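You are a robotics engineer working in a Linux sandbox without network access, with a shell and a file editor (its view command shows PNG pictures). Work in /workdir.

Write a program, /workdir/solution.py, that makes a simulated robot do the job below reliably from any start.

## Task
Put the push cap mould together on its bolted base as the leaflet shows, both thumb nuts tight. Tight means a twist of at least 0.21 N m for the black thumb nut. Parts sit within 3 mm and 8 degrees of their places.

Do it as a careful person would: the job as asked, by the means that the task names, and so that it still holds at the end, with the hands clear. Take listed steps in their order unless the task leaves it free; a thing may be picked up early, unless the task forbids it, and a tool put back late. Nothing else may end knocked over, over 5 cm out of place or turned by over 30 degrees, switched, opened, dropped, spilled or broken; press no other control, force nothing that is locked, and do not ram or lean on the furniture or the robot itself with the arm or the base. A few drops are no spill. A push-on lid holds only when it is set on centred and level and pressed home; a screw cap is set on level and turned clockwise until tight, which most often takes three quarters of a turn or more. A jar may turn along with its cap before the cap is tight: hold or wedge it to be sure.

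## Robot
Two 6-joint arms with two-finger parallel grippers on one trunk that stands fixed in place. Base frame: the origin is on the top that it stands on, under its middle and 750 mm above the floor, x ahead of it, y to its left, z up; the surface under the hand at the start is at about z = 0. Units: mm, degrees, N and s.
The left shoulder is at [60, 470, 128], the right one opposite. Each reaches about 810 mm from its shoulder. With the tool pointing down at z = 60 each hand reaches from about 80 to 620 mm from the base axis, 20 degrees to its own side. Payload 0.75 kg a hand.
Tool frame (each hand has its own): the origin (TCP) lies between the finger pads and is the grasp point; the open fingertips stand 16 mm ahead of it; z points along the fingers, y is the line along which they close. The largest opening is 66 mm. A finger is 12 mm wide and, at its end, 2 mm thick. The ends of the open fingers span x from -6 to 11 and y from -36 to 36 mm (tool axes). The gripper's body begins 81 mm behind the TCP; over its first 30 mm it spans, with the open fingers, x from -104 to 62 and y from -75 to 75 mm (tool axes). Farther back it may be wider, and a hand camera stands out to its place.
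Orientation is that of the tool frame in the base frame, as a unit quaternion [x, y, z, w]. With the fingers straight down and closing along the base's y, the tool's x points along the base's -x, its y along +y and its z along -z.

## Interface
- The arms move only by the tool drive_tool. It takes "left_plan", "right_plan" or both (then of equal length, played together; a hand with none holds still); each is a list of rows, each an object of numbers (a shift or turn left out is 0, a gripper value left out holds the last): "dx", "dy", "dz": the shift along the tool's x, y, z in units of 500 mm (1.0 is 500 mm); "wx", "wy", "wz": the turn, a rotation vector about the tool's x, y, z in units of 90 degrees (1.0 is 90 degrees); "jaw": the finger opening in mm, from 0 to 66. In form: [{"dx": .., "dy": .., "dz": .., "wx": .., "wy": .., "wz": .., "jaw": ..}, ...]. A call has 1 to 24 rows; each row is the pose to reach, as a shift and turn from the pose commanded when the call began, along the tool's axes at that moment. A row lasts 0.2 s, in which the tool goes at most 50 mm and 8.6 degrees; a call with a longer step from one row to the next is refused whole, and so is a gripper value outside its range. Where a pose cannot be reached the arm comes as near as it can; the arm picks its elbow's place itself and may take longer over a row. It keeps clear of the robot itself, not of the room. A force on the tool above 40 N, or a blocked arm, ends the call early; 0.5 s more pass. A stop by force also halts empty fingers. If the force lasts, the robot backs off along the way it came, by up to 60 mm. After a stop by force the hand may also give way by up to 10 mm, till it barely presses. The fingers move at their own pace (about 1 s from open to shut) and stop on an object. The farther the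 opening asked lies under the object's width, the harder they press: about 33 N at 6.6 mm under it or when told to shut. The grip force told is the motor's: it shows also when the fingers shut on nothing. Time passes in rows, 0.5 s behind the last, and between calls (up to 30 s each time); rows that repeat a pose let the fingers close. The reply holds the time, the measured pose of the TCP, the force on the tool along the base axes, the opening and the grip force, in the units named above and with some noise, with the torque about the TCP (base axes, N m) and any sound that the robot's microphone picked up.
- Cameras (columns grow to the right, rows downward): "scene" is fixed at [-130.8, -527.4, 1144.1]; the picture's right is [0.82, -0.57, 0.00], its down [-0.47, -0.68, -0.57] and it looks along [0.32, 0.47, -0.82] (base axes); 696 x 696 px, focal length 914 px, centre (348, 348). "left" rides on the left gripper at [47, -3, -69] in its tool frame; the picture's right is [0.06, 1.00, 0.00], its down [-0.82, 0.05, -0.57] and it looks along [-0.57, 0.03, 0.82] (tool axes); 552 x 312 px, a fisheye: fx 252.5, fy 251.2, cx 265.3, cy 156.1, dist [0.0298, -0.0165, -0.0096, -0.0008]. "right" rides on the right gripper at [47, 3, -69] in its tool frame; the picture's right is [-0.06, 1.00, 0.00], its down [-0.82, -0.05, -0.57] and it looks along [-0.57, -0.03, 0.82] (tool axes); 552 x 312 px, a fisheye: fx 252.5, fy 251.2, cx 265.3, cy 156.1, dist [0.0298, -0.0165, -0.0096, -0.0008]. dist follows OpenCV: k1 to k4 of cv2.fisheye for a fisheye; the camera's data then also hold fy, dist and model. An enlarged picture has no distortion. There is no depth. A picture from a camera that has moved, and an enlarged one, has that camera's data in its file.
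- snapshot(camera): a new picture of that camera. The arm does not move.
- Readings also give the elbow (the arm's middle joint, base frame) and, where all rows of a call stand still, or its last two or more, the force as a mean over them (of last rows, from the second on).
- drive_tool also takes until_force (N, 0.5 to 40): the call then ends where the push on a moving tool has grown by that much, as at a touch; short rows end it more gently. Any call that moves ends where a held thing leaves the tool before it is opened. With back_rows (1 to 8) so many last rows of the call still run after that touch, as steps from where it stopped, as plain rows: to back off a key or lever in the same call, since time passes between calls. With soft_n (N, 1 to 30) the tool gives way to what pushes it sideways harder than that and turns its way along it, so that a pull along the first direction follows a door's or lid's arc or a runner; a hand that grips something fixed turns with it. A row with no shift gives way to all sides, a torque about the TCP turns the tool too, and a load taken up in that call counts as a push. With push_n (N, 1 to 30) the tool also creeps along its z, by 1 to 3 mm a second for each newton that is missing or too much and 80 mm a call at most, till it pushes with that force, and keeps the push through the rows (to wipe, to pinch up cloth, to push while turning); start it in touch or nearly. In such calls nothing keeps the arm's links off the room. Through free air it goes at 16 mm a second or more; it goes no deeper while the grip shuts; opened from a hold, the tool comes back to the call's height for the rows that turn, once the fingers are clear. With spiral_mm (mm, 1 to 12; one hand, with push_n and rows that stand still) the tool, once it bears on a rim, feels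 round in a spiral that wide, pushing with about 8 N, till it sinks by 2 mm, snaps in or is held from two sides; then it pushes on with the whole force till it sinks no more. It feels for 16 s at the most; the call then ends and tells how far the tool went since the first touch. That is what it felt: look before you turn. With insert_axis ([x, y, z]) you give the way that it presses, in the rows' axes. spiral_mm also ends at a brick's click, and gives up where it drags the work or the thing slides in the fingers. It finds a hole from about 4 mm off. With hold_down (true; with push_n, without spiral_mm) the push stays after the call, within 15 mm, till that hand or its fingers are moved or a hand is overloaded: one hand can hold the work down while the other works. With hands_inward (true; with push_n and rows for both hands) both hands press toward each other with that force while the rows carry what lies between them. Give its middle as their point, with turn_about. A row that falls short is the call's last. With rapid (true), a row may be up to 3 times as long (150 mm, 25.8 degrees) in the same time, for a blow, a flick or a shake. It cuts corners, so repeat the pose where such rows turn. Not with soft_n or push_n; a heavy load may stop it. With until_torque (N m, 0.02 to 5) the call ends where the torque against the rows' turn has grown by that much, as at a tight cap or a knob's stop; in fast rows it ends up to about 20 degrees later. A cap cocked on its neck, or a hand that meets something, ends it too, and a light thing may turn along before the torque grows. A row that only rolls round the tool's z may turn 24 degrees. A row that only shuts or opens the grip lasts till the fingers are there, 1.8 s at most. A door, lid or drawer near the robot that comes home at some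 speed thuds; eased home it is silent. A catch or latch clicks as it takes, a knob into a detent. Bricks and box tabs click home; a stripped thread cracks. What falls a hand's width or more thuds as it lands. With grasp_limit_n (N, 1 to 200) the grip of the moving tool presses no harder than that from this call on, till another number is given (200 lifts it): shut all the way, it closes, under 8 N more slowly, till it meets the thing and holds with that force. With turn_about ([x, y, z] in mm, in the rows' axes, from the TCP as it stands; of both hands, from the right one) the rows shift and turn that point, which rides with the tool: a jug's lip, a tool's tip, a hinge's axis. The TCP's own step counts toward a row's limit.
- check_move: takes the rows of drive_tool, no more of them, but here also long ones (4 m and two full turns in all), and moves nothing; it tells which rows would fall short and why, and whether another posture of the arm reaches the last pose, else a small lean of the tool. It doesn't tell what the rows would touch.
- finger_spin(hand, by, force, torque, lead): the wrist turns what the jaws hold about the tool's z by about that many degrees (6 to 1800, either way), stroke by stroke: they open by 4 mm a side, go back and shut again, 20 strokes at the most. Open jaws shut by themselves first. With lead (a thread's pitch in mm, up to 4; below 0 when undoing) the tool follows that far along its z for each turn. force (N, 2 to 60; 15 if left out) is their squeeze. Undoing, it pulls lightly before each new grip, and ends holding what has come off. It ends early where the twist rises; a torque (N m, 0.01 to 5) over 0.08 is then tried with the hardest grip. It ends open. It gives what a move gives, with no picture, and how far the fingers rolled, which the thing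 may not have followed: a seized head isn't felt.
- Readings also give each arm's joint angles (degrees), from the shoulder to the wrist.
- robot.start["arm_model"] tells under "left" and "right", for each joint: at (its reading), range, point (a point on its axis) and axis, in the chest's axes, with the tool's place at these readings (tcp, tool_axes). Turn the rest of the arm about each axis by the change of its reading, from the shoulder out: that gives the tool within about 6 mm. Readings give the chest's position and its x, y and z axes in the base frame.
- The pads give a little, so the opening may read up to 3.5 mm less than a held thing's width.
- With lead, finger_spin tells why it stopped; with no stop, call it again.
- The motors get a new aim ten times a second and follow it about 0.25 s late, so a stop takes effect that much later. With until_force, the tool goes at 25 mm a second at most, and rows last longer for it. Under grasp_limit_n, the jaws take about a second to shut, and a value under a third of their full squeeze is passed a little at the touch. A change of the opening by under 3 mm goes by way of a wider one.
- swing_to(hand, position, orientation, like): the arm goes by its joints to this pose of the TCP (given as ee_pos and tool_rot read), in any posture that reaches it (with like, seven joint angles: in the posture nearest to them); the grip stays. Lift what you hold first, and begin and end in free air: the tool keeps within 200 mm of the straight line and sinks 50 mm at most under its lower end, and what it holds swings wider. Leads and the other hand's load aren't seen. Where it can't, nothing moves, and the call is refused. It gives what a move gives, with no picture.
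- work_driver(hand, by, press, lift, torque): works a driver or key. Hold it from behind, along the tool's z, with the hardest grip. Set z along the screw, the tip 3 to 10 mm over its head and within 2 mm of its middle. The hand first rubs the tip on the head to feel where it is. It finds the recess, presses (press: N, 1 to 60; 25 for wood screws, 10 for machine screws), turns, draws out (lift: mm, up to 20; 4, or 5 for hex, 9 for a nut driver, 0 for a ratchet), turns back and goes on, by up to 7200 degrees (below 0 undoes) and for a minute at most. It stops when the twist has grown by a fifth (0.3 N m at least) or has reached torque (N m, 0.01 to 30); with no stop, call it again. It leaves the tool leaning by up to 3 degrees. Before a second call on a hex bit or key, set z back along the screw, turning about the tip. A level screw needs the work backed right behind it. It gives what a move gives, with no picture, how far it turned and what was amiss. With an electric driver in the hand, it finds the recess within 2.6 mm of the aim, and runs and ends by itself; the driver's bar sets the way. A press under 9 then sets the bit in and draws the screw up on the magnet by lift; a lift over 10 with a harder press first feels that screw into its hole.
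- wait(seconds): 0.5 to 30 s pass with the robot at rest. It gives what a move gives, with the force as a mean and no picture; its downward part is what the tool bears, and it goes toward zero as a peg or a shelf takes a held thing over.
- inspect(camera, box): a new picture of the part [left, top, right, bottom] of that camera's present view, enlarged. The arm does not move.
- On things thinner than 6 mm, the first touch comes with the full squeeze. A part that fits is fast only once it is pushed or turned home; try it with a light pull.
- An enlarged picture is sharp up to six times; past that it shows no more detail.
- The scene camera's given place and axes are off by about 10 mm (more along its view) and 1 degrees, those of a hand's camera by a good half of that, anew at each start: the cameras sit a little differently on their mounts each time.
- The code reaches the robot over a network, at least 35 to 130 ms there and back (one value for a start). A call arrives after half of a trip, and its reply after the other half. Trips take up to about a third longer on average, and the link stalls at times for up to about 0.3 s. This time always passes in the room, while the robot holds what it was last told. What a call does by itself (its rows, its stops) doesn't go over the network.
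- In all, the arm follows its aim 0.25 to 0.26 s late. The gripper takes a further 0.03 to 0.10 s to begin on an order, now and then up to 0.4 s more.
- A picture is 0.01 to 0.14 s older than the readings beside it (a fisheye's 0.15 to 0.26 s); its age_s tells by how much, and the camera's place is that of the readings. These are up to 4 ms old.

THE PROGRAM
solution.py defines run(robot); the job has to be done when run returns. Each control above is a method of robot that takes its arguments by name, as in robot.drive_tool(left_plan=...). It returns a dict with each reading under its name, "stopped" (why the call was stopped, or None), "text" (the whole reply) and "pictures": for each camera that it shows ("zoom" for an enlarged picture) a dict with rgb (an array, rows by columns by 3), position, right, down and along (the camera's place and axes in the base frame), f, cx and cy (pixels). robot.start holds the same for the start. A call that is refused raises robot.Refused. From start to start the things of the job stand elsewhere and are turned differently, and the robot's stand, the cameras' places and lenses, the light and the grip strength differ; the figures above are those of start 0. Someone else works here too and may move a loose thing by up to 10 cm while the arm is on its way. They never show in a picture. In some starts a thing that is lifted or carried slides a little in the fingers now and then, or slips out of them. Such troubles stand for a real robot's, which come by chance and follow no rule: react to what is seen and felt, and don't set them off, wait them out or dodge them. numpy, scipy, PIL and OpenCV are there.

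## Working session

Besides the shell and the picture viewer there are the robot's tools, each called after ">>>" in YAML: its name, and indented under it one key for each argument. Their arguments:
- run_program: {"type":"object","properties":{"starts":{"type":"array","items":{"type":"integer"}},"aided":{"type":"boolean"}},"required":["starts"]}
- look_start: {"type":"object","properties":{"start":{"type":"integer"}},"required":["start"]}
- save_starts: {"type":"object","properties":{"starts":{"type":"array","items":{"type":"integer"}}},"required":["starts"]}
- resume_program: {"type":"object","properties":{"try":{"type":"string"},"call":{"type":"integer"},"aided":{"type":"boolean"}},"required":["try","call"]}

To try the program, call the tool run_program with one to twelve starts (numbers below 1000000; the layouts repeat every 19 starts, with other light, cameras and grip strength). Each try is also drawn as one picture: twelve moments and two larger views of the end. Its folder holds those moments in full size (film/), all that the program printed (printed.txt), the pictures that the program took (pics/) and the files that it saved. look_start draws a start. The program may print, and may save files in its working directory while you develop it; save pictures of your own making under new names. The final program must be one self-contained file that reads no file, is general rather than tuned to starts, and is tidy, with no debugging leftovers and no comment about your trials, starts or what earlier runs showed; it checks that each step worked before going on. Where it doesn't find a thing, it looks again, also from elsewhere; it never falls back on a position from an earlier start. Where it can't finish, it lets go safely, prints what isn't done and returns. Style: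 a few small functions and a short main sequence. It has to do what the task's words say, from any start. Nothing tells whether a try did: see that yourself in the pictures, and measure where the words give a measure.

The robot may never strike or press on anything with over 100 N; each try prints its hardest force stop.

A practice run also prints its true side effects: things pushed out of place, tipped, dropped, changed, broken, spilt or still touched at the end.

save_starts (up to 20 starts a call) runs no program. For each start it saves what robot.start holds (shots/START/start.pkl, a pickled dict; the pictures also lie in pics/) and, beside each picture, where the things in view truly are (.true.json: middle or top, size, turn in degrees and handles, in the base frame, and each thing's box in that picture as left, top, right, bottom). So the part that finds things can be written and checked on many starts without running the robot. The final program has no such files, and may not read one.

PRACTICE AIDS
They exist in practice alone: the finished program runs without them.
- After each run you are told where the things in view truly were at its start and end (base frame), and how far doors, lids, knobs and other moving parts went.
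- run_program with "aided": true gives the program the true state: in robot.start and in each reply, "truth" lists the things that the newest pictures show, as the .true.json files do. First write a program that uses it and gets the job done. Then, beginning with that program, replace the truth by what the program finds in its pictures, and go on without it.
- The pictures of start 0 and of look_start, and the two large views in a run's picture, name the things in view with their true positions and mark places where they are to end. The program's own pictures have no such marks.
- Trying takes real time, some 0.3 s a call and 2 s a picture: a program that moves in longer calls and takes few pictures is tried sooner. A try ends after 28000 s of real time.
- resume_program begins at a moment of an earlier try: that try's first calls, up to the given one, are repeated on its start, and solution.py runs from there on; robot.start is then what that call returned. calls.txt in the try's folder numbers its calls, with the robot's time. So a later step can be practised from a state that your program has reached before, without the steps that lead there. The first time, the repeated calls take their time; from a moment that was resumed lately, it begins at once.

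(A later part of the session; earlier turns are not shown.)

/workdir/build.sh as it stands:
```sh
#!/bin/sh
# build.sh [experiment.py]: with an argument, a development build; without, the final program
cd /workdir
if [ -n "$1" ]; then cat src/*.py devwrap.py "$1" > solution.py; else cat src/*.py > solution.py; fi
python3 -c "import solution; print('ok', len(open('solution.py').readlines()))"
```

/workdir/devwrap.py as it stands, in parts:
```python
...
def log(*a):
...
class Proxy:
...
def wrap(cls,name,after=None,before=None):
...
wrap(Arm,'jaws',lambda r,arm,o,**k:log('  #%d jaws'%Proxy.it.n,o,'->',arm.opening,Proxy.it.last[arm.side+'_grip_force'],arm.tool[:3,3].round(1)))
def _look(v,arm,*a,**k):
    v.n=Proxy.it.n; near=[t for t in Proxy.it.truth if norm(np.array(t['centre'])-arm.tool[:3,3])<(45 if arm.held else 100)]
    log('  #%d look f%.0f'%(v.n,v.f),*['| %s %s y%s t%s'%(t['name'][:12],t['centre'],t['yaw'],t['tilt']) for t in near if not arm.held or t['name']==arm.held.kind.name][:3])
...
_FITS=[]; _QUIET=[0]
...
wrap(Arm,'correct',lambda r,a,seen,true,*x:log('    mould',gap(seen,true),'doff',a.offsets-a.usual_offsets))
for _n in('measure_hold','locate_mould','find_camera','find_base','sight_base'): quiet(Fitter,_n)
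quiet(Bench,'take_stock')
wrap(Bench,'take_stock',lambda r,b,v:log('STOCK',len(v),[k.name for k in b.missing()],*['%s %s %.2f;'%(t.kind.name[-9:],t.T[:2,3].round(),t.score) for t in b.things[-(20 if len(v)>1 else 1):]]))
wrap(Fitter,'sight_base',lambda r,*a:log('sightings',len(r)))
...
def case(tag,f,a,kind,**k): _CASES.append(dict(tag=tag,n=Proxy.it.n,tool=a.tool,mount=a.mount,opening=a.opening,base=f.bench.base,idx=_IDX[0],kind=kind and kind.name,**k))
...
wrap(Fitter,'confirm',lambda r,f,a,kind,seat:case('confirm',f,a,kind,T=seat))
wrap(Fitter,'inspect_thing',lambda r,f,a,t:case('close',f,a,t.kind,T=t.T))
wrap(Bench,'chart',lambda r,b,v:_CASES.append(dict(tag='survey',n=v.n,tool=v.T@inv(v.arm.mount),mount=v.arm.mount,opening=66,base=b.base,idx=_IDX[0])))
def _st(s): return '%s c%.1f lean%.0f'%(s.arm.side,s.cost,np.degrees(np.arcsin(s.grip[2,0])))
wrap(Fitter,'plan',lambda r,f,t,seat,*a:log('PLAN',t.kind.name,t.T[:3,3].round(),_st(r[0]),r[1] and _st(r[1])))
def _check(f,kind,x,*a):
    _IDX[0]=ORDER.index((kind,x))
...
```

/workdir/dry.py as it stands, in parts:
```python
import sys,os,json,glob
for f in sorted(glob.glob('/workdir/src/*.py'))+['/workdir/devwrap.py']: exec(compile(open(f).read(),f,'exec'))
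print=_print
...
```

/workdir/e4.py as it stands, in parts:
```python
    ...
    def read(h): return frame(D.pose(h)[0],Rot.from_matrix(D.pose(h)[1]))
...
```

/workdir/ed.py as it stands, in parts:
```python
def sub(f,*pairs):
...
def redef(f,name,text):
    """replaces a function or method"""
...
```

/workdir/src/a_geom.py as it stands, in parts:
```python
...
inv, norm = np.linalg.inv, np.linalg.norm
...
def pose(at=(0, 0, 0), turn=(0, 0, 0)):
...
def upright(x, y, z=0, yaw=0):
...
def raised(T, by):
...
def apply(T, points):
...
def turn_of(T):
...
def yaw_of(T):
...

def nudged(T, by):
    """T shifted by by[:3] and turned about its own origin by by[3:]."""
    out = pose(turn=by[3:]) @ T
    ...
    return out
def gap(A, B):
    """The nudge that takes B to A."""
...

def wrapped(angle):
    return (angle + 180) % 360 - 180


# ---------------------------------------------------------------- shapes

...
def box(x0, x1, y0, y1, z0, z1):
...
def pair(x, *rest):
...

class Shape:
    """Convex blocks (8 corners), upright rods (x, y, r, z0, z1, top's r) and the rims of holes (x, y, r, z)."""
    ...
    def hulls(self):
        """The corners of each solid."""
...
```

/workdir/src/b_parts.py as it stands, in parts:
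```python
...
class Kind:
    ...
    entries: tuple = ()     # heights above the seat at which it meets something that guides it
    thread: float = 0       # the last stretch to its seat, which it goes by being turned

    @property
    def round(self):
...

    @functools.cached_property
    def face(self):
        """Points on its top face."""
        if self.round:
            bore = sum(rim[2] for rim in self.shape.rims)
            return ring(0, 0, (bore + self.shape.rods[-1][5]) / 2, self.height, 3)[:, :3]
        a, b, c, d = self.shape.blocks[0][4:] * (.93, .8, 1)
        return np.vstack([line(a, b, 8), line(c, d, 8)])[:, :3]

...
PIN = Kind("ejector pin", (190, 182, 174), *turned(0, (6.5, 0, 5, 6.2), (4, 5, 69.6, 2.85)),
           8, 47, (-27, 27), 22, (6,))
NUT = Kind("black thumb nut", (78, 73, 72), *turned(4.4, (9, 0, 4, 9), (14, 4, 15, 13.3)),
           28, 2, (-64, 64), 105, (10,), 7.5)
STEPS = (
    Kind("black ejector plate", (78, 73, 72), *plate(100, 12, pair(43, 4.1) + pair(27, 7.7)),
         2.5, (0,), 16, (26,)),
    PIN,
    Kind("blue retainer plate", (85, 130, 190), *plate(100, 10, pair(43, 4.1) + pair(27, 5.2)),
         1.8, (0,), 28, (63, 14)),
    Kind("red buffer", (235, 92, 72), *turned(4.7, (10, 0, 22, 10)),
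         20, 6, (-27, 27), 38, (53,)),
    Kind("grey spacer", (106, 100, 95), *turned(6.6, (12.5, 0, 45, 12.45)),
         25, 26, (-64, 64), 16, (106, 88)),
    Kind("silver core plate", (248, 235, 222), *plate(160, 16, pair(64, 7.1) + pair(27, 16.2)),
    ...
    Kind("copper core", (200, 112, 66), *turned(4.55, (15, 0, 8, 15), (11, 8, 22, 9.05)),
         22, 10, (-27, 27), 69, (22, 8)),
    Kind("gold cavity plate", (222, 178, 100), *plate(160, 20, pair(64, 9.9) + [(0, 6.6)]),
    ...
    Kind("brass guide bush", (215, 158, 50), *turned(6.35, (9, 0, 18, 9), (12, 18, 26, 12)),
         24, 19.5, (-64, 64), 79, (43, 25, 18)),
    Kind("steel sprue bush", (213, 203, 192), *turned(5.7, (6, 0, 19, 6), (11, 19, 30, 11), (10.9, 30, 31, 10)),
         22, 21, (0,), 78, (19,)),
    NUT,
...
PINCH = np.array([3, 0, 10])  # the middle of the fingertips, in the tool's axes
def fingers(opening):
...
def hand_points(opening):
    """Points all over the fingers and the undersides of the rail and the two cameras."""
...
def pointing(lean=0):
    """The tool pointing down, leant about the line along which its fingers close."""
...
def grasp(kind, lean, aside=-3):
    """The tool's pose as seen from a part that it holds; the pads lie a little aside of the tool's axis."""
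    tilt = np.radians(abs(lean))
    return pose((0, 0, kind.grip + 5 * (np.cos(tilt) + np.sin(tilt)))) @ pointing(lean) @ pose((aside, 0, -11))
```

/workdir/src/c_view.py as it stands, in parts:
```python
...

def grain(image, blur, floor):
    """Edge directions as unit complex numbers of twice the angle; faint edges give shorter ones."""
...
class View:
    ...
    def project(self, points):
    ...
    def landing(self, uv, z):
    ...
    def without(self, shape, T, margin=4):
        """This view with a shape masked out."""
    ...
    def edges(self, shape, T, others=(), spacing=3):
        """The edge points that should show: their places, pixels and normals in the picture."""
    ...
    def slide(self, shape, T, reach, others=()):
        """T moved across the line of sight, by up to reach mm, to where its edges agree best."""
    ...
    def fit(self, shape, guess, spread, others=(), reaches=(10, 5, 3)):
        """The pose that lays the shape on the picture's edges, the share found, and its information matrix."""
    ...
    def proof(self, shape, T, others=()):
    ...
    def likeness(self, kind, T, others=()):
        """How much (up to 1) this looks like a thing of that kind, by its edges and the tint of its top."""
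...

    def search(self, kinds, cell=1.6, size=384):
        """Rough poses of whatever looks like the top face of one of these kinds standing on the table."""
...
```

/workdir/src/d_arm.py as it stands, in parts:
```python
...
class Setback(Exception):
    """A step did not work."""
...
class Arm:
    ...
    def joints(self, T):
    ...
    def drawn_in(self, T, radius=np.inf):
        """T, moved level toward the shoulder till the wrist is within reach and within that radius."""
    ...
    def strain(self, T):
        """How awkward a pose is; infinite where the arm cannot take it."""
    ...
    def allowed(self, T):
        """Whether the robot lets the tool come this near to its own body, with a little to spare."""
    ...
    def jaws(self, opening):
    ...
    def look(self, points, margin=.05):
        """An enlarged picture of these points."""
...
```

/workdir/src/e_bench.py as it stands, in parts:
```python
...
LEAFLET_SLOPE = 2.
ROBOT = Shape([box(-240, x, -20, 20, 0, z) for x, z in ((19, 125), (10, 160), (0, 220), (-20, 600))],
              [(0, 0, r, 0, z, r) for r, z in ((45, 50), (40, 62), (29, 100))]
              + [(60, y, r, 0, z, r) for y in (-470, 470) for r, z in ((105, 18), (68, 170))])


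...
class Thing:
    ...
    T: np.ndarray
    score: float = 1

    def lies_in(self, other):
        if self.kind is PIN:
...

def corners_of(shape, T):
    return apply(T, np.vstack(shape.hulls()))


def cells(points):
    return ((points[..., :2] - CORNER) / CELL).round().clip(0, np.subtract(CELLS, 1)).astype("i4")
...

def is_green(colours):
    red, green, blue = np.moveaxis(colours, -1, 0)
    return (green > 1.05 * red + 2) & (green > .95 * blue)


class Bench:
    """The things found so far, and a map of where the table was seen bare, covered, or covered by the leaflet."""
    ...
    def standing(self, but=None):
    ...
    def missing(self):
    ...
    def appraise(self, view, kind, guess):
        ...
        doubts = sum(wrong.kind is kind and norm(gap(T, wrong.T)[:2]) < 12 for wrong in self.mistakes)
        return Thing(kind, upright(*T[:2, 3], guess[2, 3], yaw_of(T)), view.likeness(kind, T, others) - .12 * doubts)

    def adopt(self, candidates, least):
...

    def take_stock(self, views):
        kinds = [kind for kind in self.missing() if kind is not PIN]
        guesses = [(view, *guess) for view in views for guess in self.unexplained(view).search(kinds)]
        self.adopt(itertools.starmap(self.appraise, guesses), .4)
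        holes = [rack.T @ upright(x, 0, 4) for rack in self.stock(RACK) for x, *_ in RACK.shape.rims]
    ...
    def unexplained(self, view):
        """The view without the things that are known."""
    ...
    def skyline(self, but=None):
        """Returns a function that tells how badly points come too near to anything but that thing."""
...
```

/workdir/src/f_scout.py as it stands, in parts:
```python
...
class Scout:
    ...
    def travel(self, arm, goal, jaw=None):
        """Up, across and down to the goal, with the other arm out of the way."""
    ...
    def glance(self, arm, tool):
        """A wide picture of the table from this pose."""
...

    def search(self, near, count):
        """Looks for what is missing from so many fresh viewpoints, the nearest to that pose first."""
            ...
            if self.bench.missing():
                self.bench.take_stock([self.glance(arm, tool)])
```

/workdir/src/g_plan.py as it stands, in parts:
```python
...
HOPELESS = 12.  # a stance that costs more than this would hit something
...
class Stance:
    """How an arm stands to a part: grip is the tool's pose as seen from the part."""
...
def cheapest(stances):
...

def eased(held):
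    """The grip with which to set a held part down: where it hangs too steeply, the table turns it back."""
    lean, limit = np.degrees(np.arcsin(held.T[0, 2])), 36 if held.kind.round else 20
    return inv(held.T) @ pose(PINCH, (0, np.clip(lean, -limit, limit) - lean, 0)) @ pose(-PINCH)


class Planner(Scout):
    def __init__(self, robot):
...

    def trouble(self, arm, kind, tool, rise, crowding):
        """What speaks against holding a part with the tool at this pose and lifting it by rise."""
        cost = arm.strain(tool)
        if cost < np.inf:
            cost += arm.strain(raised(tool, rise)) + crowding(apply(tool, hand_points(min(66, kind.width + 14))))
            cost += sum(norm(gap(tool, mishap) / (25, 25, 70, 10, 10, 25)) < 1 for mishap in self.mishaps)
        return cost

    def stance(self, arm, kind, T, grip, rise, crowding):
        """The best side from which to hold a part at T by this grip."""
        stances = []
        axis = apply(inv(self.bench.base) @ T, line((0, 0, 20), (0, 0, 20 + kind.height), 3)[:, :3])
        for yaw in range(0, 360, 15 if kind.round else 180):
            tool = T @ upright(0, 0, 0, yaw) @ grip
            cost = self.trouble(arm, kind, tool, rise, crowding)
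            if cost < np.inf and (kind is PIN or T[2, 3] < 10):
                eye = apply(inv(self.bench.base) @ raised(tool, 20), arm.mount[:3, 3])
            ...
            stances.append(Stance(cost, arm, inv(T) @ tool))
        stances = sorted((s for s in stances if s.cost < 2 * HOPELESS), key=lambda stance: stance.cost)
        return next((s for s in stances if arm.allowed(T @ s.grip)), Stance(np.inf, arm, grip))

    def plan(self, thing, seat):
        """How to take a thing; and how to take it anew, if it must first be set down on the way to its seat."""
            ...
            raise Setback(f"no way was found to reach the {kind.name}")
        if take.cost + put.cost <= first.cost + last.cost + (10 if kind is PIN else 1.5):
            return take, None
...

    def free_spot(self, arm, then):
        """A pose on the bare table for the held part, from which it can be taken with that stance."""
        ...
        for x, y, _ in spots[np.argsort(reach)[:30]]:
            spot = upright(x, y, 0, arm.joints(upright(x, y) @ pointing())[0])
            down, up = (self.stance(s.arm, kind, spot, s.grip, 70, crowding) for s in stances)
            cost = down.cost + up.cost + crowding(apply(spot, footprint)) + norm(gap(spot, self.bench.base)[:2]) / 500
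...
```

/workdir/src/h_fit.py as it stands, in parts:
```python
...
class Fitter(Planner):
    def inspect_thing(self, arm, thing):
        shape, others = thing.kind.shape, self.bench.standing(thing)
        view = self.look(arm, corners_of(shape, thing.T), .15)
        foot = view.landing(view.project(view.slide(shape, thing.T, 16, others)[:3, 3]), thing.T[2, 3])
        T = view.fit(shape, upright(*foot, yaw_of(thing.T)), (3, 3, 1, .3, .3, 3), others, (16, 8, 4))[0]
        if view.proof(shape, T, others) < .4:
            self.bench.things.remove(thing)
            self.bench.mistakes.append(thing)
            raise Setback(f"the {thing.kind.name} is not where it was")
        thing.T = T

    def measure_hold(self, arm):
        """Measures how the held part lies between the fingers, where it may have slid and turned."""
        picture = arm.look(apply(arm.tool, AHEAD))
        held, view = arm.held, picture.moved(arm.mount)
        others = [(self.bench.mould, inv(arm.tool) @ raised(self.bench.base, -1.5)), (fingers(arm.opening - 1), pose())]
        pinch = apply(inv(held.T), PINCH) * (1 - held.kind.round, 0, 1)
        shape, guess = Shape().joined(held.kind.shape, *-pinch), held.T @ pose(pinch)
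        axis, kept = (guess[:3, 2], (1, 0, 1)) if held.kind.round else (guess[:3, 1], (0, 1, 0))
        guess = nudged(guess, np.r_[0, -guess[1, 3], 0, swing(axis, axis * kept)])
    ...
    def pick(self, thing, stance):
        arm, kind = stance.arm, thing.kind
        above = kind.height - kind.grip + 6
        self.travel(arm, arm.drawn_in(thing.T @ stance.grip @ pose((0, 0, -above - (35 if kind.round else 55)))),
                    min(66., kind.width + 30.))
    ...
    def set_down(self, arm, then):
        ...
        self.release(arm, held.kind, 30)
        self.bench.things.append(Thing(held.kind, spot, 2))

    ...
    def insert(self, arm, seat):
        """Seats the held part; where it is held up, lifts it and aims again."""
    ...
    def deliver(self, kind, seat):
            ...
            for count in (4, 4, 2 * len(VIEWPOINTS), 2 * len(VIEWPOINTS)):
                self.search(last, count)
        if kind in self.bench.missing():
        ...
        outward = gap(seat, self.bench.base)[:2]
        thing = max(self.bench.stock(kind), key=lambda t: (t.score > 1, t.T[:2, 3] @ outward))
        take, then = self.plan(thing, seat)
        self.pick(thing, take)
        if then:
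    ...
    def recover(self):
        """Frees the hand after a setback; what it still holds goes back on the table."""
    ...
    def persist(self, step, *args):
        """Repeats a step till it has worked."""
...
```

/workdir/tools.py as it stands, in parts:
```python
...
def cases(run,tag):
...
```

```bash
cd /workdir; cp -r src /tmp/src_027; cat > /tmp/e.py <<'EOF'
from ed import *
redef('d_arm.py','allowed','')
sub('a_geom.py','''class Shape:''','''def corners_of(shape, T):
    return apply(T, np.vstack(shape.hulls()))


class Shape:''')
sub('b_parts.py','''    thread: float = 0       # the last stretch to its seat, which it goes by being turned
''','''    tilts: tuple = ()       # of its axis, as it may lie after a fall
    thread: float = 0       # the last stretch to its seat, which it goes by being turned
''','''    @functools.cached_property
    def face(self):''','''    @functools.cached_property
    def rests(self):
        """The poses in which it may rest on the table with its middle over the origin; the upright one first."""
        poses = [pose(turn=(tilt, 0, 0)) @ pose((0, 0, -self.height / 2)) for tilt in (0, *self.tilts)]
        return [raised(T, -corners_of(self.shape, T)[:, 2].min()) for T in poses]

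    @functools.cached_property
    def face(self):''',
'22, (6,))','22, (6,), (92,))','105, (10,), 7.5)','105, (10,), (90, 180), 7.5)','38, (53,)),','38, (53,), (90,)),','16, (106, 88)),','16, (106, 88), (90,)),',
'69, (22, 8)),','69, (22, 8), (107, 180)),','79, (43, 25, 18)),','79, (43, 25, 18), (80.5, 180)),','78, (19,)),','78, (19,), (75, 90, 180)),')
sub('a_geom.py','''def nudged(T, by):''','''def tilt_of(T):
    return np.degrees(np.arccos(T[2, 2].clip(-1, 1)))


def nudged(T, by):''','''def wrapped(angle):
    return (angle + 180) % 360 - 180


''','')
sub('e_bench.py','''def corners_of(shape, T):
    return apply(T, np.vstack(shape.hulls()))


''','','''def is_green(colours):
    red, green, blue = np.moveaxis(colours, -1, 0)
    return (green > 1.05 * red + 2) & (green > .95 * blue)


''','',
'''ROBOT = Shape([box(-240, x, -20, 20, 0, z) for x, z in ((19, 125), (10, 160), (0, 220), (-20, 600))],
              [(0, 0, r, 0, z, r) for r, z in ((45, 50), (40, 62), (29, 100))]
              + [(60, y, r, 0, z, r) for y in (-470, 470) for r, z in ((105, 18), (68, 170))])
''','''ROBOT = Shape([box(-240, x, -24, 24, 0, z) for x, z in ((23, 125), (14, 160), (4, 220), (-16, 600))],
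              [(0, 0, r, 0, z, r) for r, z in ((49, 54), (44, 66), (33, 100))]
              + [(60, y, r, 0, z, r) for y in (-470, 470) for r, z in ((95, 12), (68, 170))])
''',
'''        return Thing(kind, upright(*T[:2, 3], guess[2, 3], yaw_of(T)), view.likeness(kind, T, others) - .12 * doubts)
''','''        score = view.likeness(kind, T, others) - .12 * doubts
        return Thing(kind, nudged(guess, gap(T, guess) * (1, 1, 0, 0, 0, 1)), score)
''',
'''    def take_stock(self, views):
        kinds = [kind for kind in self.missing() if kind is not PIN]
        guesses = [(view, *guess) for view in views for guess in self.unexplained(view).search(kinds)]
''','''    def take_stock(self, views, fallen=None):
        """Looks in these views for the missing things; one of the fallen kind may lie any way up."""
        kinds = [kind for kind in self.missing() if kind is not PIN]
        guesses = [(view, *guess) for view in views for guess in self.unexplained(view).search(kinds)]
        if fallen and fallen.round:
            guesses += [(view, fallen, T) for view in views for uv in self.unexplained(view).patches()
                        for T in view.postures(fallen, uv)]
''')
sub('c_view.py','''def grain(image''','''def is_green(colours):
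    red, green, blue = np.moveaxis(colours, -1, 0)
    return (green > 1.05 * red + 2) & (green > .95 * blue)


def grain(image''','''    def search(self, kinds''','''    def patches(self):
        """The middles of whatever stands out from the mat and has about the size of a round part."""
        odd = cv2.medianBlur((~is_green(self.image) * self.open).astype("u1"), 3)
        for corner, size in cv2.connectedComponentsWithStats(odd)[2][1:, :4].reshape(-1, 2, 2):
            if 15 < norm(self.landing(corner, 10) - self.landing(corner + size, 10)) < 100:
                yield corner + size / 2 - .5

    def postures(self, kind, uv):
        """Every way in which a round part may rest on the table with its middle at this pixel."""
        for rest in kind.rests:
            x, y, _ = self.landing(uv, apply(rest, (0, 0, kind.height / 2))[2])
            for yaw in range(0, 360 if abs(rest[2, 2]) < .9 else 1, 10):
                yield upright(x, y, 0, yaw) @ rest

    def search(self, kinds''')
sub('f_scout.py','def search(self, near, count):','def search(self, near, count, fallen=None):','take_stock([self.glance(arm, tool)])','take_stock([self.glance(arm, tool)], fallen)')
redef('g_plan.py','eased','''
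def eased(held):
    """The grip with which to set a held part down: where a plate hangs too steeply, the table turns it back."""
    lean = 0 if held.kind.round else np.degrees(np.arcsin(held.T[0, 2]))
    return inv(held.T) @ pose(PINCH, (0, np.clip(lean, -20, 20) - lean, 0)) @ pose(-PINCH)
''')
redef('g_plan.py','trouble','''
    def trouble(self, arm, kind, tool, rise, crowding):
        """What speaks against holding a part with the tool at this pose and lifting it by rise."""
        cost = arm.strain(tool) if abs(tool[2, 1]) < .15 else np.inf
        if cost < np.inf:
            hand = apply(tool, hand_points(min(66, kind.width + 14)))
            from_shoulder = norm(hand[:, :2] - arm.shoulder[:2], axis=1).min()
            cost += arm.strain(raised(tool, rise)) + crowding(hand) + (max(0, 118 - from_shoulder) / 12) ** 2
            cost += sum(norm(gap(tool, mishap) / (25, 25, 70, 10, 10, 25)) < 1 for mishap in self.mishaps)
        return cost
''')
sub('g_plan.py','''            tool = T @ upright(0, 0, 0, yaw) @ grip
''','''            tool = T @ upright(0, 0, 0, yaw) @ grip
            tool = raised(tool, max(0, 7.8 - apply(tool, PINCH)[2]))
''','''        stances = sorted((s for s in stances if s.cost < 2 * HOPELESS), key=lambda stance: stance.cost)
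        return next((s for s in stances if arm.allowed(T @ s.grip)), Stance(np.inf, arm, grip))
''','''        return cheapest(stances)
''','(10 if kind is PIN else 1.5)','(10 if kind is PIN or thing.handled else 1.5)',
'''    def free_spot(self''','''    def plan_righting(self, thing):
        """How to take a fallen thing so as to give it a quarter turn; or, failing that, to lay it more handily."""
        kind, crowding, tilt, options = thing.kind, self.bench.skyline(thing), tilt_of(thing.T), []
        for arm, side, lean in itertools.product(self.arms, (1, -1), (0, 15, -15, 30, 36, 42, 48, 54)):
            take = self.stance(arm, kind, thing.T, grasp(kind, side * (tilt - lean)), 35, crowding)
            after = tilt_of(rest_for(kind, take.grip))
            take.cost += (lean / 50) ** 2 + ((tilt - lean - after) / 50) ** 2 + 7 * (tilt - after < 45)
            options.append((take, Stance(0, arm, grasp(kind, after / 2))))
        take, then = min(options, key=lambda pair: pair[0].cost)
        if take.cost > 3 * HOPELESS:
            raise Setback(f"no way was found to reach the fallen {kind.name}")
        return take, then

    def free_spot(self''',
'''class Planner(Scout):''','''def rest_for(kind, grip):
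    """The most upright pose in which a part can be set down with this grip."""
    return next((rest for rest in kind.rests if 180 - tilt_of(grip) - tilt_of(rest) < 56), kind.rests[-1])


class Planner(Scout):''',
'''            spot = upright(x, y, 0, arm.joints(upright(x, y) @ pointing())[0])
''','''            spot = upright(x, y, 0, arm.joints(upright(x, y) @ pointing())[0]) @ rest_for(kind, stances[0].grip)
''','[:30]','[:60]')
sub('b_parts.py','''    tilt = np.radians(abs(lean))
    return pose((0, 0, kind.grip + 5 * (np.cos(tilt) + np.sin(tilt)))) @''','''    tilt = np.radians(min(abs(lean), 90))
    return pose((0, 0, kind.grip + 5 * (np.cos(tilt) + np.sin(tilt)))) @''')
sub('e_bench.py','''    score: float = 1
''','''    score: float = 1
    handled: bool = False
''')
redef('h_fit.py','inspect_thing','''
    def inspect_thing(self, arm, thing):
        """Measures a thing's pose from close by; after a mishap it may lie otherwise than was thought."""
        kind, others, fits = thing.kind, self.bench.standing(thing), []
        view = self.look(arm, corners_of(kind.shape, thing.T), .15)
        postures = view.postures(kind, view.project(apply(thing.T, (0, 0, kind.height / 2))))
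        for T in (thing.T, *(postures if kind.round and self.mishaps else ())):
            foot = view.landing(view.project(view.slide(kind.shape, T, 16, others)[:3, 3]), T[2, 3])
            T = view.fit(kind.shape, pose(foot, turn_of(T)), (3, 3, 1, .3, .3, 3), others, (16, 8, 4))[0]
            fits.append(Thing(kind, T, view.proof(kind.shape, T, others) - .03 * bool(fits)))
        best = max(fits, key=lambda fit: fit.score)
        if best.score < .4:
            self.bench.things.remove(thing)
            self.bench.mistakes.append(thing)
            raise Setback(f"the {kind.name} is not where it was")
        turn, thing.T = tilt_of(inv(thing.T) @ best.T), best.T
        if turn > 12:
            raise Setback(f"the {kind.name} lies another way")
''')
sub('h_fit.py','''        above = kind.height - kind.grip + 6
''','''        above = corners_of(kind.shape, thing.T)[:, 2].max() - apply(thing.T @ stance.grip, PINCH)[2] + 13
''','Thing(held.kind, spot, 2)','Thing(held.kind, spot, handled=True)','t.score > 1,','t.handled,',
'''self.search(last, count)''','''self.search(last, count, kind)''',
'''        take, then = self.plan(thing, seat)
''','''        take, then = self.plan(thing, seat) if tilt_of(thing.T) < 45 else self.plan_righting(thing)
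''')
EOF
python3 - <<'EOF'
import sys; sys.path.insert(0,'/workdir'); exec(open('/tmp/e.py').read())
EOF
grep -n "wrapped" src/*.py; ./build.sh x1.py; timeout 500 python3 dry.py 10 13 2>&1 | tail -12
cat > t29.py <<'EOF'
# postures at close looks: best score per rest
from tools import *
import sys
for r in runs(*sys.argv[1:]):
  for c in cases(r,'close'):
    kind=c['kind']; view=c['view']
    if not kind.round or kind is PIN or len(kind.tilts)<2: continue
    best={}
    for T in view.postures(kind, view.project(apply(c['T'], (0, 0, kind.height / 2)))):
        if abs(T[2,2])<.9 and round(yaw_of(T))%30: continue
        t=round(tilt_of(T))
        foot = view.landing(view.project(view.slide(kind.shape, T, 16)[:3, 3]), T[2, 3])
        T = view.fit(kind.shape, pose(foot, turn_of(T)), (3, 3, 1, .3, .3, 3), (), (16, 8, 4))[0]
        best[t]=max(best.get(t,0),round(float(view.proof(kind.shape,T)),2))
    print(c['n'],kind.name[-9:-3],*best.values(),end=' | ')
  print()
EOF
python3 t29.py 027_start12 027_start34 027_start35 027_start37 027_start19
```

```text
ok 1445

S 10 pla l6 0.1 ; pin r-12 0.2 ; pin r-28 1.3 ; pla l6 0.2 ; buf l20 0.8 ; buf l6 0.1 ; spa r0 0.0 ; spa r-12 0.2 >; spa l0 0.0 ; pla l0 0.1 ; cor r-12 0.2 ; cor l0 0.0 ; pla l6 0.7 ; bus r0 0.0 ; bus r0 0.0 >; bus l0 0.0 ; bus r-12 0.2 ; nut r0 0.0 ; calls 466 t 682 cpu 14

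S 13 pla l6 0.2 ; pin r-28 1.3 ; pin r-36 2.1 ; pla l6 0.3 ; buf l0 0.0 ; buf l6 0.1 ; spa l0 0.0 ; spa l0 0.0 ; pla l0 0.0 ; cor r-20 0.7 ; cor l0 0.1 ; pla l-12 0.4 ; bus r-12 0.2 ; bus l0 0.0 ; bus r0 0.0 >; bus l0 0.0 ; nut r-12 0.2 ; calls 457 t 672 cpu 25
2773 pper c 0.85 0.38 0.41 | 2799 pper c 0.8 0.38 0.38 | 2855 uide b 0.77 0.19 0.3 | 2903 uide b 0.76 0.18 0.29 | 2927 prue b 0.69 0.18 0.28 0.18 | 2952 thumb  0.78 0.22 0.31 | 3006 thumb  0.76 0.17 0.3 | 3217 thumb  0.75 0.12 0.46 | 3281 thumb  0.54 0.2 0.73 | 
411 pper c 0.84 0.37 0.44 | 435 pper c 0.88 0.29 0.48 | 656 pper c 0.8 0.37 0.35 | 715 uide b 0.81 0.19 0.29 | 743 uide b 0.77 0.22 0.23 | 981 uide b 0.85 0.2 0.33 | 1418 uide b 0.79 0.2 0.34 | 2202 uide b 0.75 0.26 0.24 | 2623 uide b 0.82 0.18 0.38 | 3099 uide b 0.82 0.22 0.34 | 3765 uide b 0.77 0.2 0.2 | 3819 prue b 0.81 0.23 0.26 0.19 | 3839 thumb  0.79 0.2 0.3 | 3928 thumb  0.81 0.24 0.33 | 
367 pper c 0.85 0.33 0.34 | 388 pper c 0.83 0.3 0.49 | 397 pper c 0.94 0.2 0.52 | 448 uide b 0.83 0.2 0.29 | 480 uide b 0.91 0.22 0.36 | 696 uide b 0.8 0.22 0.38 | 1027 uide b 0.74 0.21 0.24 | 1099 prue b 0.79 0.22 0.27 0.19 | 1120 thumb  0.76 0.23 0.34 | 1211 thumb  0.74 0.2 0.28 | 1421 thumb  0.84 0.13 0.48 | 
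494 pper c 0.8 0.28 0.43 | 538 pper c 0.84 0.35 0.41 | 568 pper c 0.88 0.35 0.41 | 626 uide b 0.74 0.18 0.31 | 655 uide b 0.78 0.28 0.24 | 692 prue b 0.69 0.2 0.18 0.34 | 714 thumb  0.74 0.27 0.29 | 794 thumb  0.88 0.29 0.44 | 
707 pper c 0.86 0.28 0.45 | 731 pper c 0.85 0.28 0.44 | 787 uide b 0.81 0.18 0.3 | 813 uide b 0.78 0.27 0.22 | 850 prue b 0.66 0.16 0.18 0.28 | 869 thumb  0.78 0.23 0.31 | 934 thumb  0.81 0.2 0.36 | 
```

```bash
cd /workdir; python3 - <<'EOF'
from ed import *
sub('/workdir/devwrap.py',"lambda r,b,v:log('STOCK'","lambda r,b,v,*x:log('STOCK'","'%s %s %.2f;'%(t.kind.name[-9:],t.T[:2,3].round(),t.score)","'%s %s t%.0f %.2f;'%(t.kind.name[-9:],t.T[:2,3].round(),tilt_of(t.T),t.score)",
"for _n in('measure_hold',","for _n in('inspect_thing','measure_hold',",
"wrap(Fitter,'inspect_thing',lambda r,f,a,t:case('close',f,a,t.kind,T=t.T))","""_insp=Fitter.inspect_thing
def _inspect(f,a,t):
    T=t.T
    try: _insp(f,a,t)
    finally:
        case('close',f,a,t.kind,T=t.T); v=_V[0].without(fingers(a.opening),a.tool); log('    close %.2f'%v.proof(t.kind.shape,t.T),t.T[:3,3].round(1),'t%.0f'%tilt_of(t.T),'d',gap(t.T,T).round(1)); _FITS.append((v.n,v.edges(t.kind.shape,t.T)[1:],0))
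Fitter.inspect_thing=_inspect""",
"    v.n=Proxy.it.n; near","    _V[0]=v; v.n=Proxy.it.n; near","def _look(","_V=[0]\ndef _look(",
"np.degrees(np.arcsin(s.grip[2,0]))","np.degrees(np.arctan2(s.grip[2,0],-s.grip[2,2]))",
"def _check(","wrap(Fitter,'plan_righting',lambda r,f,t:log('PLAN',t.kind.name,t.T[:3,3].round(),'tilt %.0f'%tilt_of(t.T),_st(r[0])))\ndef _check(")
EOF
cat > x4.py <<'EOF'
class Up(Exception): pass
@guarded
def run(robot):
    f=Fitter(robot); f.persist(f.survey); rng=np.random.default_rng(int(abs(robot.start['left_ee_pos'][0])*10)); plan=f.plan
    def check(thing,seat):
        if not f.toppled: return plan(thing,seat)
        take,_=plan(thing,seat); arm=take.arm
        f.travel(arm, arm.drawn_in(thing.T @ take.grip @ pose((0, 0, -60))),55.); f.inspect_thing(arm,thing); raise Up
    f.plan=check; out=[]
    for kind in [k for k in STEPS if k.round][::-1]+[NUT]:
        seat=f.bench.base@upright(kind.seats[0],0,kind.level); f.mishaps=[]; f.toppled=False
        try:
            log('PART',kind.name); thing=min(f.bench.stock(kind),key=lambda t:t.handled); cr=f.bench.skyline(thing)
            take=cheapest(f.stance(a,kind,thing.T,grasp(kind,-36),35,cr) for a in f.arms); arm=take.arm
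            f.pick(thing,take); spot=f.free_spot(arm,take); q=arm.joints(spot@pointing())[0]; h=rng.choice([45,120])
            f.travel(arm,upright(*spot[:2,3],h+20*(kind is PIN),q+rng.uniform(-90,90))@pointing(30)); arm.jaws(60); arm.held=None
            f.recover(); f.toppled=True; others=[t for t in f.bench.stock(kind)]
            class Hide: pass
            stock=f.bench.stock; f.bench.wanted[kind]-=len(others); f.bench.stock=lambda k:[t for t in stock(k) if t not in others]
            try: f.persist(f.deliver,kind,seat)
            finally: del f.bench.stock; f.bench.wanted[kind]=len(f.bench.stock(kind))
        except Up: out.append('ok')
        except (Defeat,Setback,ValueError) as e:
            out.append('FAIL'); log('FAIL',e); f.bench.wanted[kind]=len(f.bench.stock(kind)); f.persist(lambda:f.recover() or True)
    print(*out); f.persist(f.withdraw)
EOF
./build.sh x4.py
```

```text
ok 1477
```

>>> run_program:
  starts: [31,29,32]
  aided: true

```text
start 31: the program ran to its end; ended at 770 s after 353 calls; force stops 0; side effects: mo bush1 is still touched; picture: runs/028_start31/film.png
truly, at the start (base frame, mm): black ejector plate middle [108.0, 324.0, 6.0], turned -115.0 degrees; blue retainer plate middle [396.0, 240.0, 5.0], turned -160.0 degrees; silver core plate middle [458.0, 421.0, 8.0], turned -149.0 degrees; gold cavity plate middle [456.0, 13.0, 10.0], turned -86.0 degrees; ejector pin middle [480.0, -150.0, 39.0], turned -90.0 degrees; red buffer middle [419.0, 123.0, 11.0], turned 15.0 degrees; grey spacer middle [430.0, -276.0, 22.0], turned 165.0 degrees; copper core middle [272.0, -292.0, 11.0], turned 99.0 degrees; brass guide bush middle [523.0, -340.0, 13.0], turned -21.0 degrees; ejector pin middle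 [480.0, -200.0, 39.0], turned -90.0 degrees; red buffer middle [390.0, 319.0, 11.0], turned -69.0 degrees; grey spacer middle [338.0, -149.0, 22.0], turned -103.0 degrees; copper core middle [252.0, -195.0, 11.0], turned 159.0 degrees; brass guide bush middle [151.0, -55.0, 13.0], turned 17.0 degrees; steel sprue bush middle [390.0, -377.0, 16.0], turned -120.0 degrees; black thumb nut middle [310.0, -226.0, 8.0], turned -153.0 degrees
truly, at the end (base frame, mm): black ejector plate middle [108.0, 324.0, 6.0], turned -115.0 degrees; blue retainer plate middle [396.0, 240.0, 5.0], turned -160.0 degrees; silver core plate middle [458.0, 421.0, 8.0], turned -149.0 degrees; gold cavity plate middle [456.0, 13.0, 10.0], turned -86.0 degrees; red buffer middle [419.0, 123.0, 11.0], turned 15.0 degrees; grey spacer middle [430.0, -276.0, 22.0], turned 165.0 degrees; copper core middle [272.0, -292.0, 11.0], turned 99.0 degrees; brass guide bush middle [523.0, -340.0, 13.0], turned -21.0 degrees; ejector pin middle [480.0, -200.0, 39.0], turned -90.0 degrees; red buffer middle [390.0, 319.0, 11.0], turned -69.0 degrees; grey spacer middle [338.0, -149.0, 22.0], turned -103.0 degrees; copper core middle [252.0, -195.0, 11.0], turned 159.0 degrees; brass guide bush middle [114.0, -99.0, 152.0], turned -56.0 degrees; steel sprue bush middle [316.0, -99.0, 10.0], turned 115.0 degrees; black thumb nut middle [310.0, -226.0, 8.0], turned -153.0 degrees; black thumb nut middle [207.0, -105.0, 8.0], turned 63.0 degrees
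ERR Defeat(Setback('the right arm fell short'))

start 29: the program ran to its end; ended at 824 s after 420 calls; force stops 0; side effects: none; picture: runs/028_start29/film.png
truly, at the start (base frame, mm): black ejector plate middle [524.0, 401.0, 6.0], turned 144.0 degrees; blue retainer plate middle [373.0, 272.0, 5.0], turned -94.0 degrees; silver core plate middle [172.0, 219.0, 8.0], turned 76.0 degrees; gold cavity plate middle [416.0, 111.0, 10.0], turned -110.0 degrees; ejector pin middle [480.0, -150.0, 39.0], turned -90.0 degrees; red buffer middle [153.0, 358.0, 11.0], turned -75.0 degrees; grey spacer middle [218.0, -277.0, 22.0], turned -107.0 degrees; copper core middle [168.0, -24.0, 11.0], turned 153.0 degrees; brass guide bush middle [406.0, -327.0, 13.0], turned 128.0 degrees; ejector pin middle [480.0, -200.0, 39.0], turned -90.0 degrees; red buffer middle [301.0, 446.0, 11.0], turned 140.0 degrees; grey spacer middle [574.0, -264.0, 22.0], turned -126.0 degrees; copper core middle [401.0, -259.0, 11.0], turned -67.0 degrees; brass guide bush middle [369.0, -87.0, 13.0], turned -41.0 degrees; steel sprue bush middle [154.0, -168.0, 16.0], turned -8.0 degrees; black thumb nut middle [176.0, 38.0, 8.0], turned 173.0 degrees
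truly, at the end (base frame, mm): black ejector plate middle [524.0, 401.0, 6.0], turned 144.0 degrees; blue retainer plate middle [373.0, 272.0, 5.0], turned -94.0 degrees; silver core plate middle [172.0, 219.0, 8.0], turned 76.0 degrees; gold cavity plate middle [416.0, 111.0, 10.0], turned -110.0 degrees; ejector pin middle [480.0, -150.0, 39.0], turned -90.0 degrees; red buffer middle [153.0, 358.0, 11.0], turned -75.0 degrees; grey spacer middle [170.0, -205.0, 13.0], turned -147.0 degrees; copper core middle [169.0, -24.0, 11.0], turned 164.0 degrees; brass guide bush middle [406.0, -327.0, 13.0], turned 128.0 degrees; ejector pin middle [233.0, -143.0, 35.0], turned 80.0 degrees; red buffer middle [316.0, 182.0, 11.0], turned -41.0 degrees; grey spacer middle [574.0, -264.0, 22.0], turned -126.0 degrees; copper core middle [401.0, -259.0, 11.0], turned -67.0 degrees; brass guide bush middle [204.0, -135.0, 11.0], turned -76.0 degrees; steel sprue bush middle [118.0, 15.0, 16.0], turned -133.0 degrees; black thumb nut middle [117.0, -81.0, 8.0], turned 105.0 degrees
ok FAIL FAIL FAIL FAIL ok ok FAIL

start 32: the program ran to its end; ended at 799 s after 366 calls; force stops 0; side effects: mo pin1 is still touched; picture: runs/028_start32/film.png
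truly, at the start (base frame, mm): black ejector plate middle [231.0, 354.0, 6.0], turned 23.0 degrees; blue retainer plate middle [488.0, 265.0, 5.0], turned -97.0 degrees; silver core plate middle [462.0, 451.0, 8.0], turned -11.0 degrees; gold cavity plate middle [488.0, 87.0, 10.0], turned -90.0 degrees; ejector pin middle [480.0, -100.0, 39.0], turned -90.0 degrees; red buffer middle [240.0, 568.0, 11.0], turned -140.0 degrees; grey spacer middle [329.0, 274.0, 22.0], turned 80.0 degrees; copper core middle [338.0, -113.0, 11.0], turned -165.0 degrees; brass guide bush middle [347.0, -262.0, 13.0], turned -131.0 degrees; ejector pin middle [480.0, -150.0, 39.0], turned -90.0 degrees; red buffer middle [200.0, 160.0, 11.0], turned 110.0 degrees; grey spacer middle [428.0, 135.0, 22.0], turned 76.0 degrees; copper core middle [217.0, 17.0, 11.0], turned -4.0 degrees; brass guide bush middle [197.0, 88.0, 13.0], turned -11.0 degrees; steel sprue bush middle [355.0, -166.0, 16.0], turned 41.0 degrees; black thumb nut middle [318.0, -56.0, 8.0], turned -180.0 degrees
truly, at the end (base frame, mm): black ejector plate middle [231.0, 354.0, 6.0], turned 23.0 degrees; blue retainer plate middle [488.0, 265.0, 5.0], turned -97.0 degrees; silver core plate middle [462.0, 451.0, 8.0], turned -11.0 degrees; gold cavity plate middle [488.0, 87.0, 10.0], turned -90.0 degrees; red buffer middle [240.0, 568.0, 11.0], turned -140.0 degrees; grey spacer middle [137.0, 54.0, 22.0], turned 32.0 degrees; copper core middle [338.0, -113.0, 11.0], turned -165.0 degrees; brass guide bush middle [117.0, -81.0, 13.0], turned -79.0 degrees; ejector pin middle [216.0, -152.0, 174.0], turned 69.0 degrees; red buffer middle [164.0, -136.0, 11.0], turned -152.0 degrees; grey spacer middle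 [428.0, 135.0, 22.0], turned 76.0 degrees; copper core middle [340.0, -218.0, 11.0], turned -5.0 degrees; brass guide bush middle [197.0, 88.0, 13.0], turned -11.0 degrees; steel sprue bush middle [276.0, -144.0, 16.0], turned -90.0 degrees; black thumb nut middle [381.0, 207.0, 8.0], turned -155.0 degrees; black thumb nut middle [196.0, -89.0, 8.0], turned 162.0 degrees
ERR Defeat(Setback('the right arm fell short'))
```

```bash
cd /workdir; cat > ev.sh <<'EOF'
#!/bin/sh
# ev.sh RUN : events
grep -E "^PART|^PLAN|SETBACK|FAIL|close |STOCK 1 \[\]|TEXT" runs/$1/log.txt | sed 's/  */ /g;s/drive_tool TEXT//;s/hand out of reach, approached as far as the arm can//;s/ part 1 / /;s/; the commanded.*//;s/ real .*//' | cut -c1-${2:-125} | awk '{k=$0; gsub(/[0-9.#-]+/,"",k); if(++c[k]<='${3:-4}' || /^PART|^PLAN|close/) print}'
EOF
chmod +x ev.sh; ./ev.sh 028_start29 | head -90
```

```text
PART black thumb nut
 close 0.74 [249.1 -86. 0.2] t0 d [ 1.7 -4.5 0.2 0.3 0.3 -0. ]
 #80  heard: thud
STOCK 1 [] thumb nut [99. 78.] t0 0.76;
PLAN black thumb nut [99. 78. 0.] right c0.0 lean-0 None
 close 0.77 [99.6 77.5 -2.8] t1 d [ 0.5 -0.3 -2.8 -0.8 -0.1 0.1]
PART steel sprue bush
 close 0.83 [ 160.1 -166.2 0.9] t0 d [-1.3 0.3 0.9 -0.4 0. 0. ]
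 #104  left : row 11 (row 11: the arm would meet the robot's body; short by 45.0 mm and 0.0 degrees)
SETBACK #104 the left arm fell short
FAIL the left arm fell short
PART brass guide bush
 close 0.79 [380.7 -83. 1. ] t1 d [ 2.1 -6.2 1. 0.4 -0.7 -0.2]
FAIL a brass guide bush was not found
PART copper core
 close 0.79 [173.6 -22.3 -0.1] t0 d [ 2.7 -2.1 -0.1 0.3 0.3 -0. ]
SETBACK #276 the fingers missed the copper core
FAIL the fingers missed the copper core
PART grey spacer
SETBACK #280 the grey spacer is not where it was
 close 0.00 [ 227.1 -271.4 0. ] t0 d [0. 0. 0. 0. 0. 0.]
FAIL the grey spacer is not where it was
PART red buffer
 close 0.88 [302.8 451.2 -0.8] t1 d [ 0.3 -0.3 -0.8 0.8 0.9 -0. ]
 #295  heard: thud
STOCK 1 [] ed buffer [321. 185.] t0 0.80;
PLAN red buffer [321. 185. 0.] left c0.0 lean-0 None
 close 0.92 [320.1 184.6 -0.3] t0 d [-0.7 -0.7 -0.3 -0.5 0.1 0. ]
PART ejector pin
 close 0.45 [ 492.2 -194.4 5.8] t0 d [ 3.7 -1.5 1.8 -0. -0. 0. ]
 #312  heard: thud
STOCK 1 [] ector pin [ 228. -139.] t92 0.65;
PLAN ejector pin [ 228. -139. 6.] tilt 92 right c7.2 lean-107
 close 0.67 [ 229.9 -137.5 7.3] t92 d [ 1.9 1.5 1. 0.1 -0.1 -0.4]
PLAN ejector pin [ 251. -121. 7.] tilt 92 right c3.5 lean50
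 close 0.64 [ 252.4 -121.8 8.5] t92 d [ 1.4 -1.1 1.9 -0.2 -0.3 -0.5]
 #341  right : row 9 (row 9: joint 5 at its end (1 is at the shoulder); short by 2.0 mm and 4.0 degrees)
SETBACK #341 the right arm fell short
 #343  right : row 2 (row 2: joint 5 at its end (1 is at the shoulder); short by 2.0 mm and 5.0 degrees)
SETBACK #343 the right arm fell short
 #345  right : row 1 (row 1: joint 5 at its end (1 is at the shoulder); short by 3.0 mm and 2.0 degrees)
SETBACK #345 the right arm fell short
 #347  right : row 1 (row 1: joint 5 at its end (1 is at the shoulder); short by 3.0 mm and 2.0 degrees)
SETBACK #347 the right arm fell short
PLAN ejector pin [ 240. -140. 0.] left c1.3 lean-28 None
 close 0.79 [ 238.4 -141.4 -0.8] t0 d [-1.6 -1.4 -0.8 -0.1 0.2 0. ]
PART black thumb nut
 close 0.76 [185.5 43.5 0.1] t0 d [ 7. 1.3 0.1 -0.5 -0.2 -0. ]
STOCK 1 [] thumb nut [124. -79.] t180 0.46;
PLAN black thumb nut [124. -79. 15.] tilt 180 right c1.6 lean-138
PLAN black thumb nut [124. -79. 15.] tilt 180 right c1.6 lean-138
PLAN black thumb nut [124. -79. 15.] tilt 180 right c1.6 lean-138
PLAN black thumb nut [124. -79. 15.] tilt 180 right c1.6 lean-138
PLAN black thumb nut [124. -79. 15.] tilt 180 right c1.6 lean-138
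PLAN black thumb nut [124. -79. 15.] tilt 180 right c1.6 lean-138
PLAN black thumb nut [124. -79. 15.] tilt 180 right c1.6 lean-138
PLAN black thumb nut [124. -79. 15.] tilt 180 right c1.6 lean-138
PLAN black thumb nut [124. -79. 15.] tilt 180 right c1.6 lean-138
PLAN black thumb nut [124. -79. 15.] tilt 180 right c1.6 lean-138
PLAN black thumb nut [124. -79. 15.] tilt 180 right c1.6 lean-138
PLAN black thumb nut [124. -79. 15.] tilt 180 right c1.6 lean-138
FAIL the right arm fell short
PRINT ok FAIL FAIL FAIL FAIL ok ok FAIL
```

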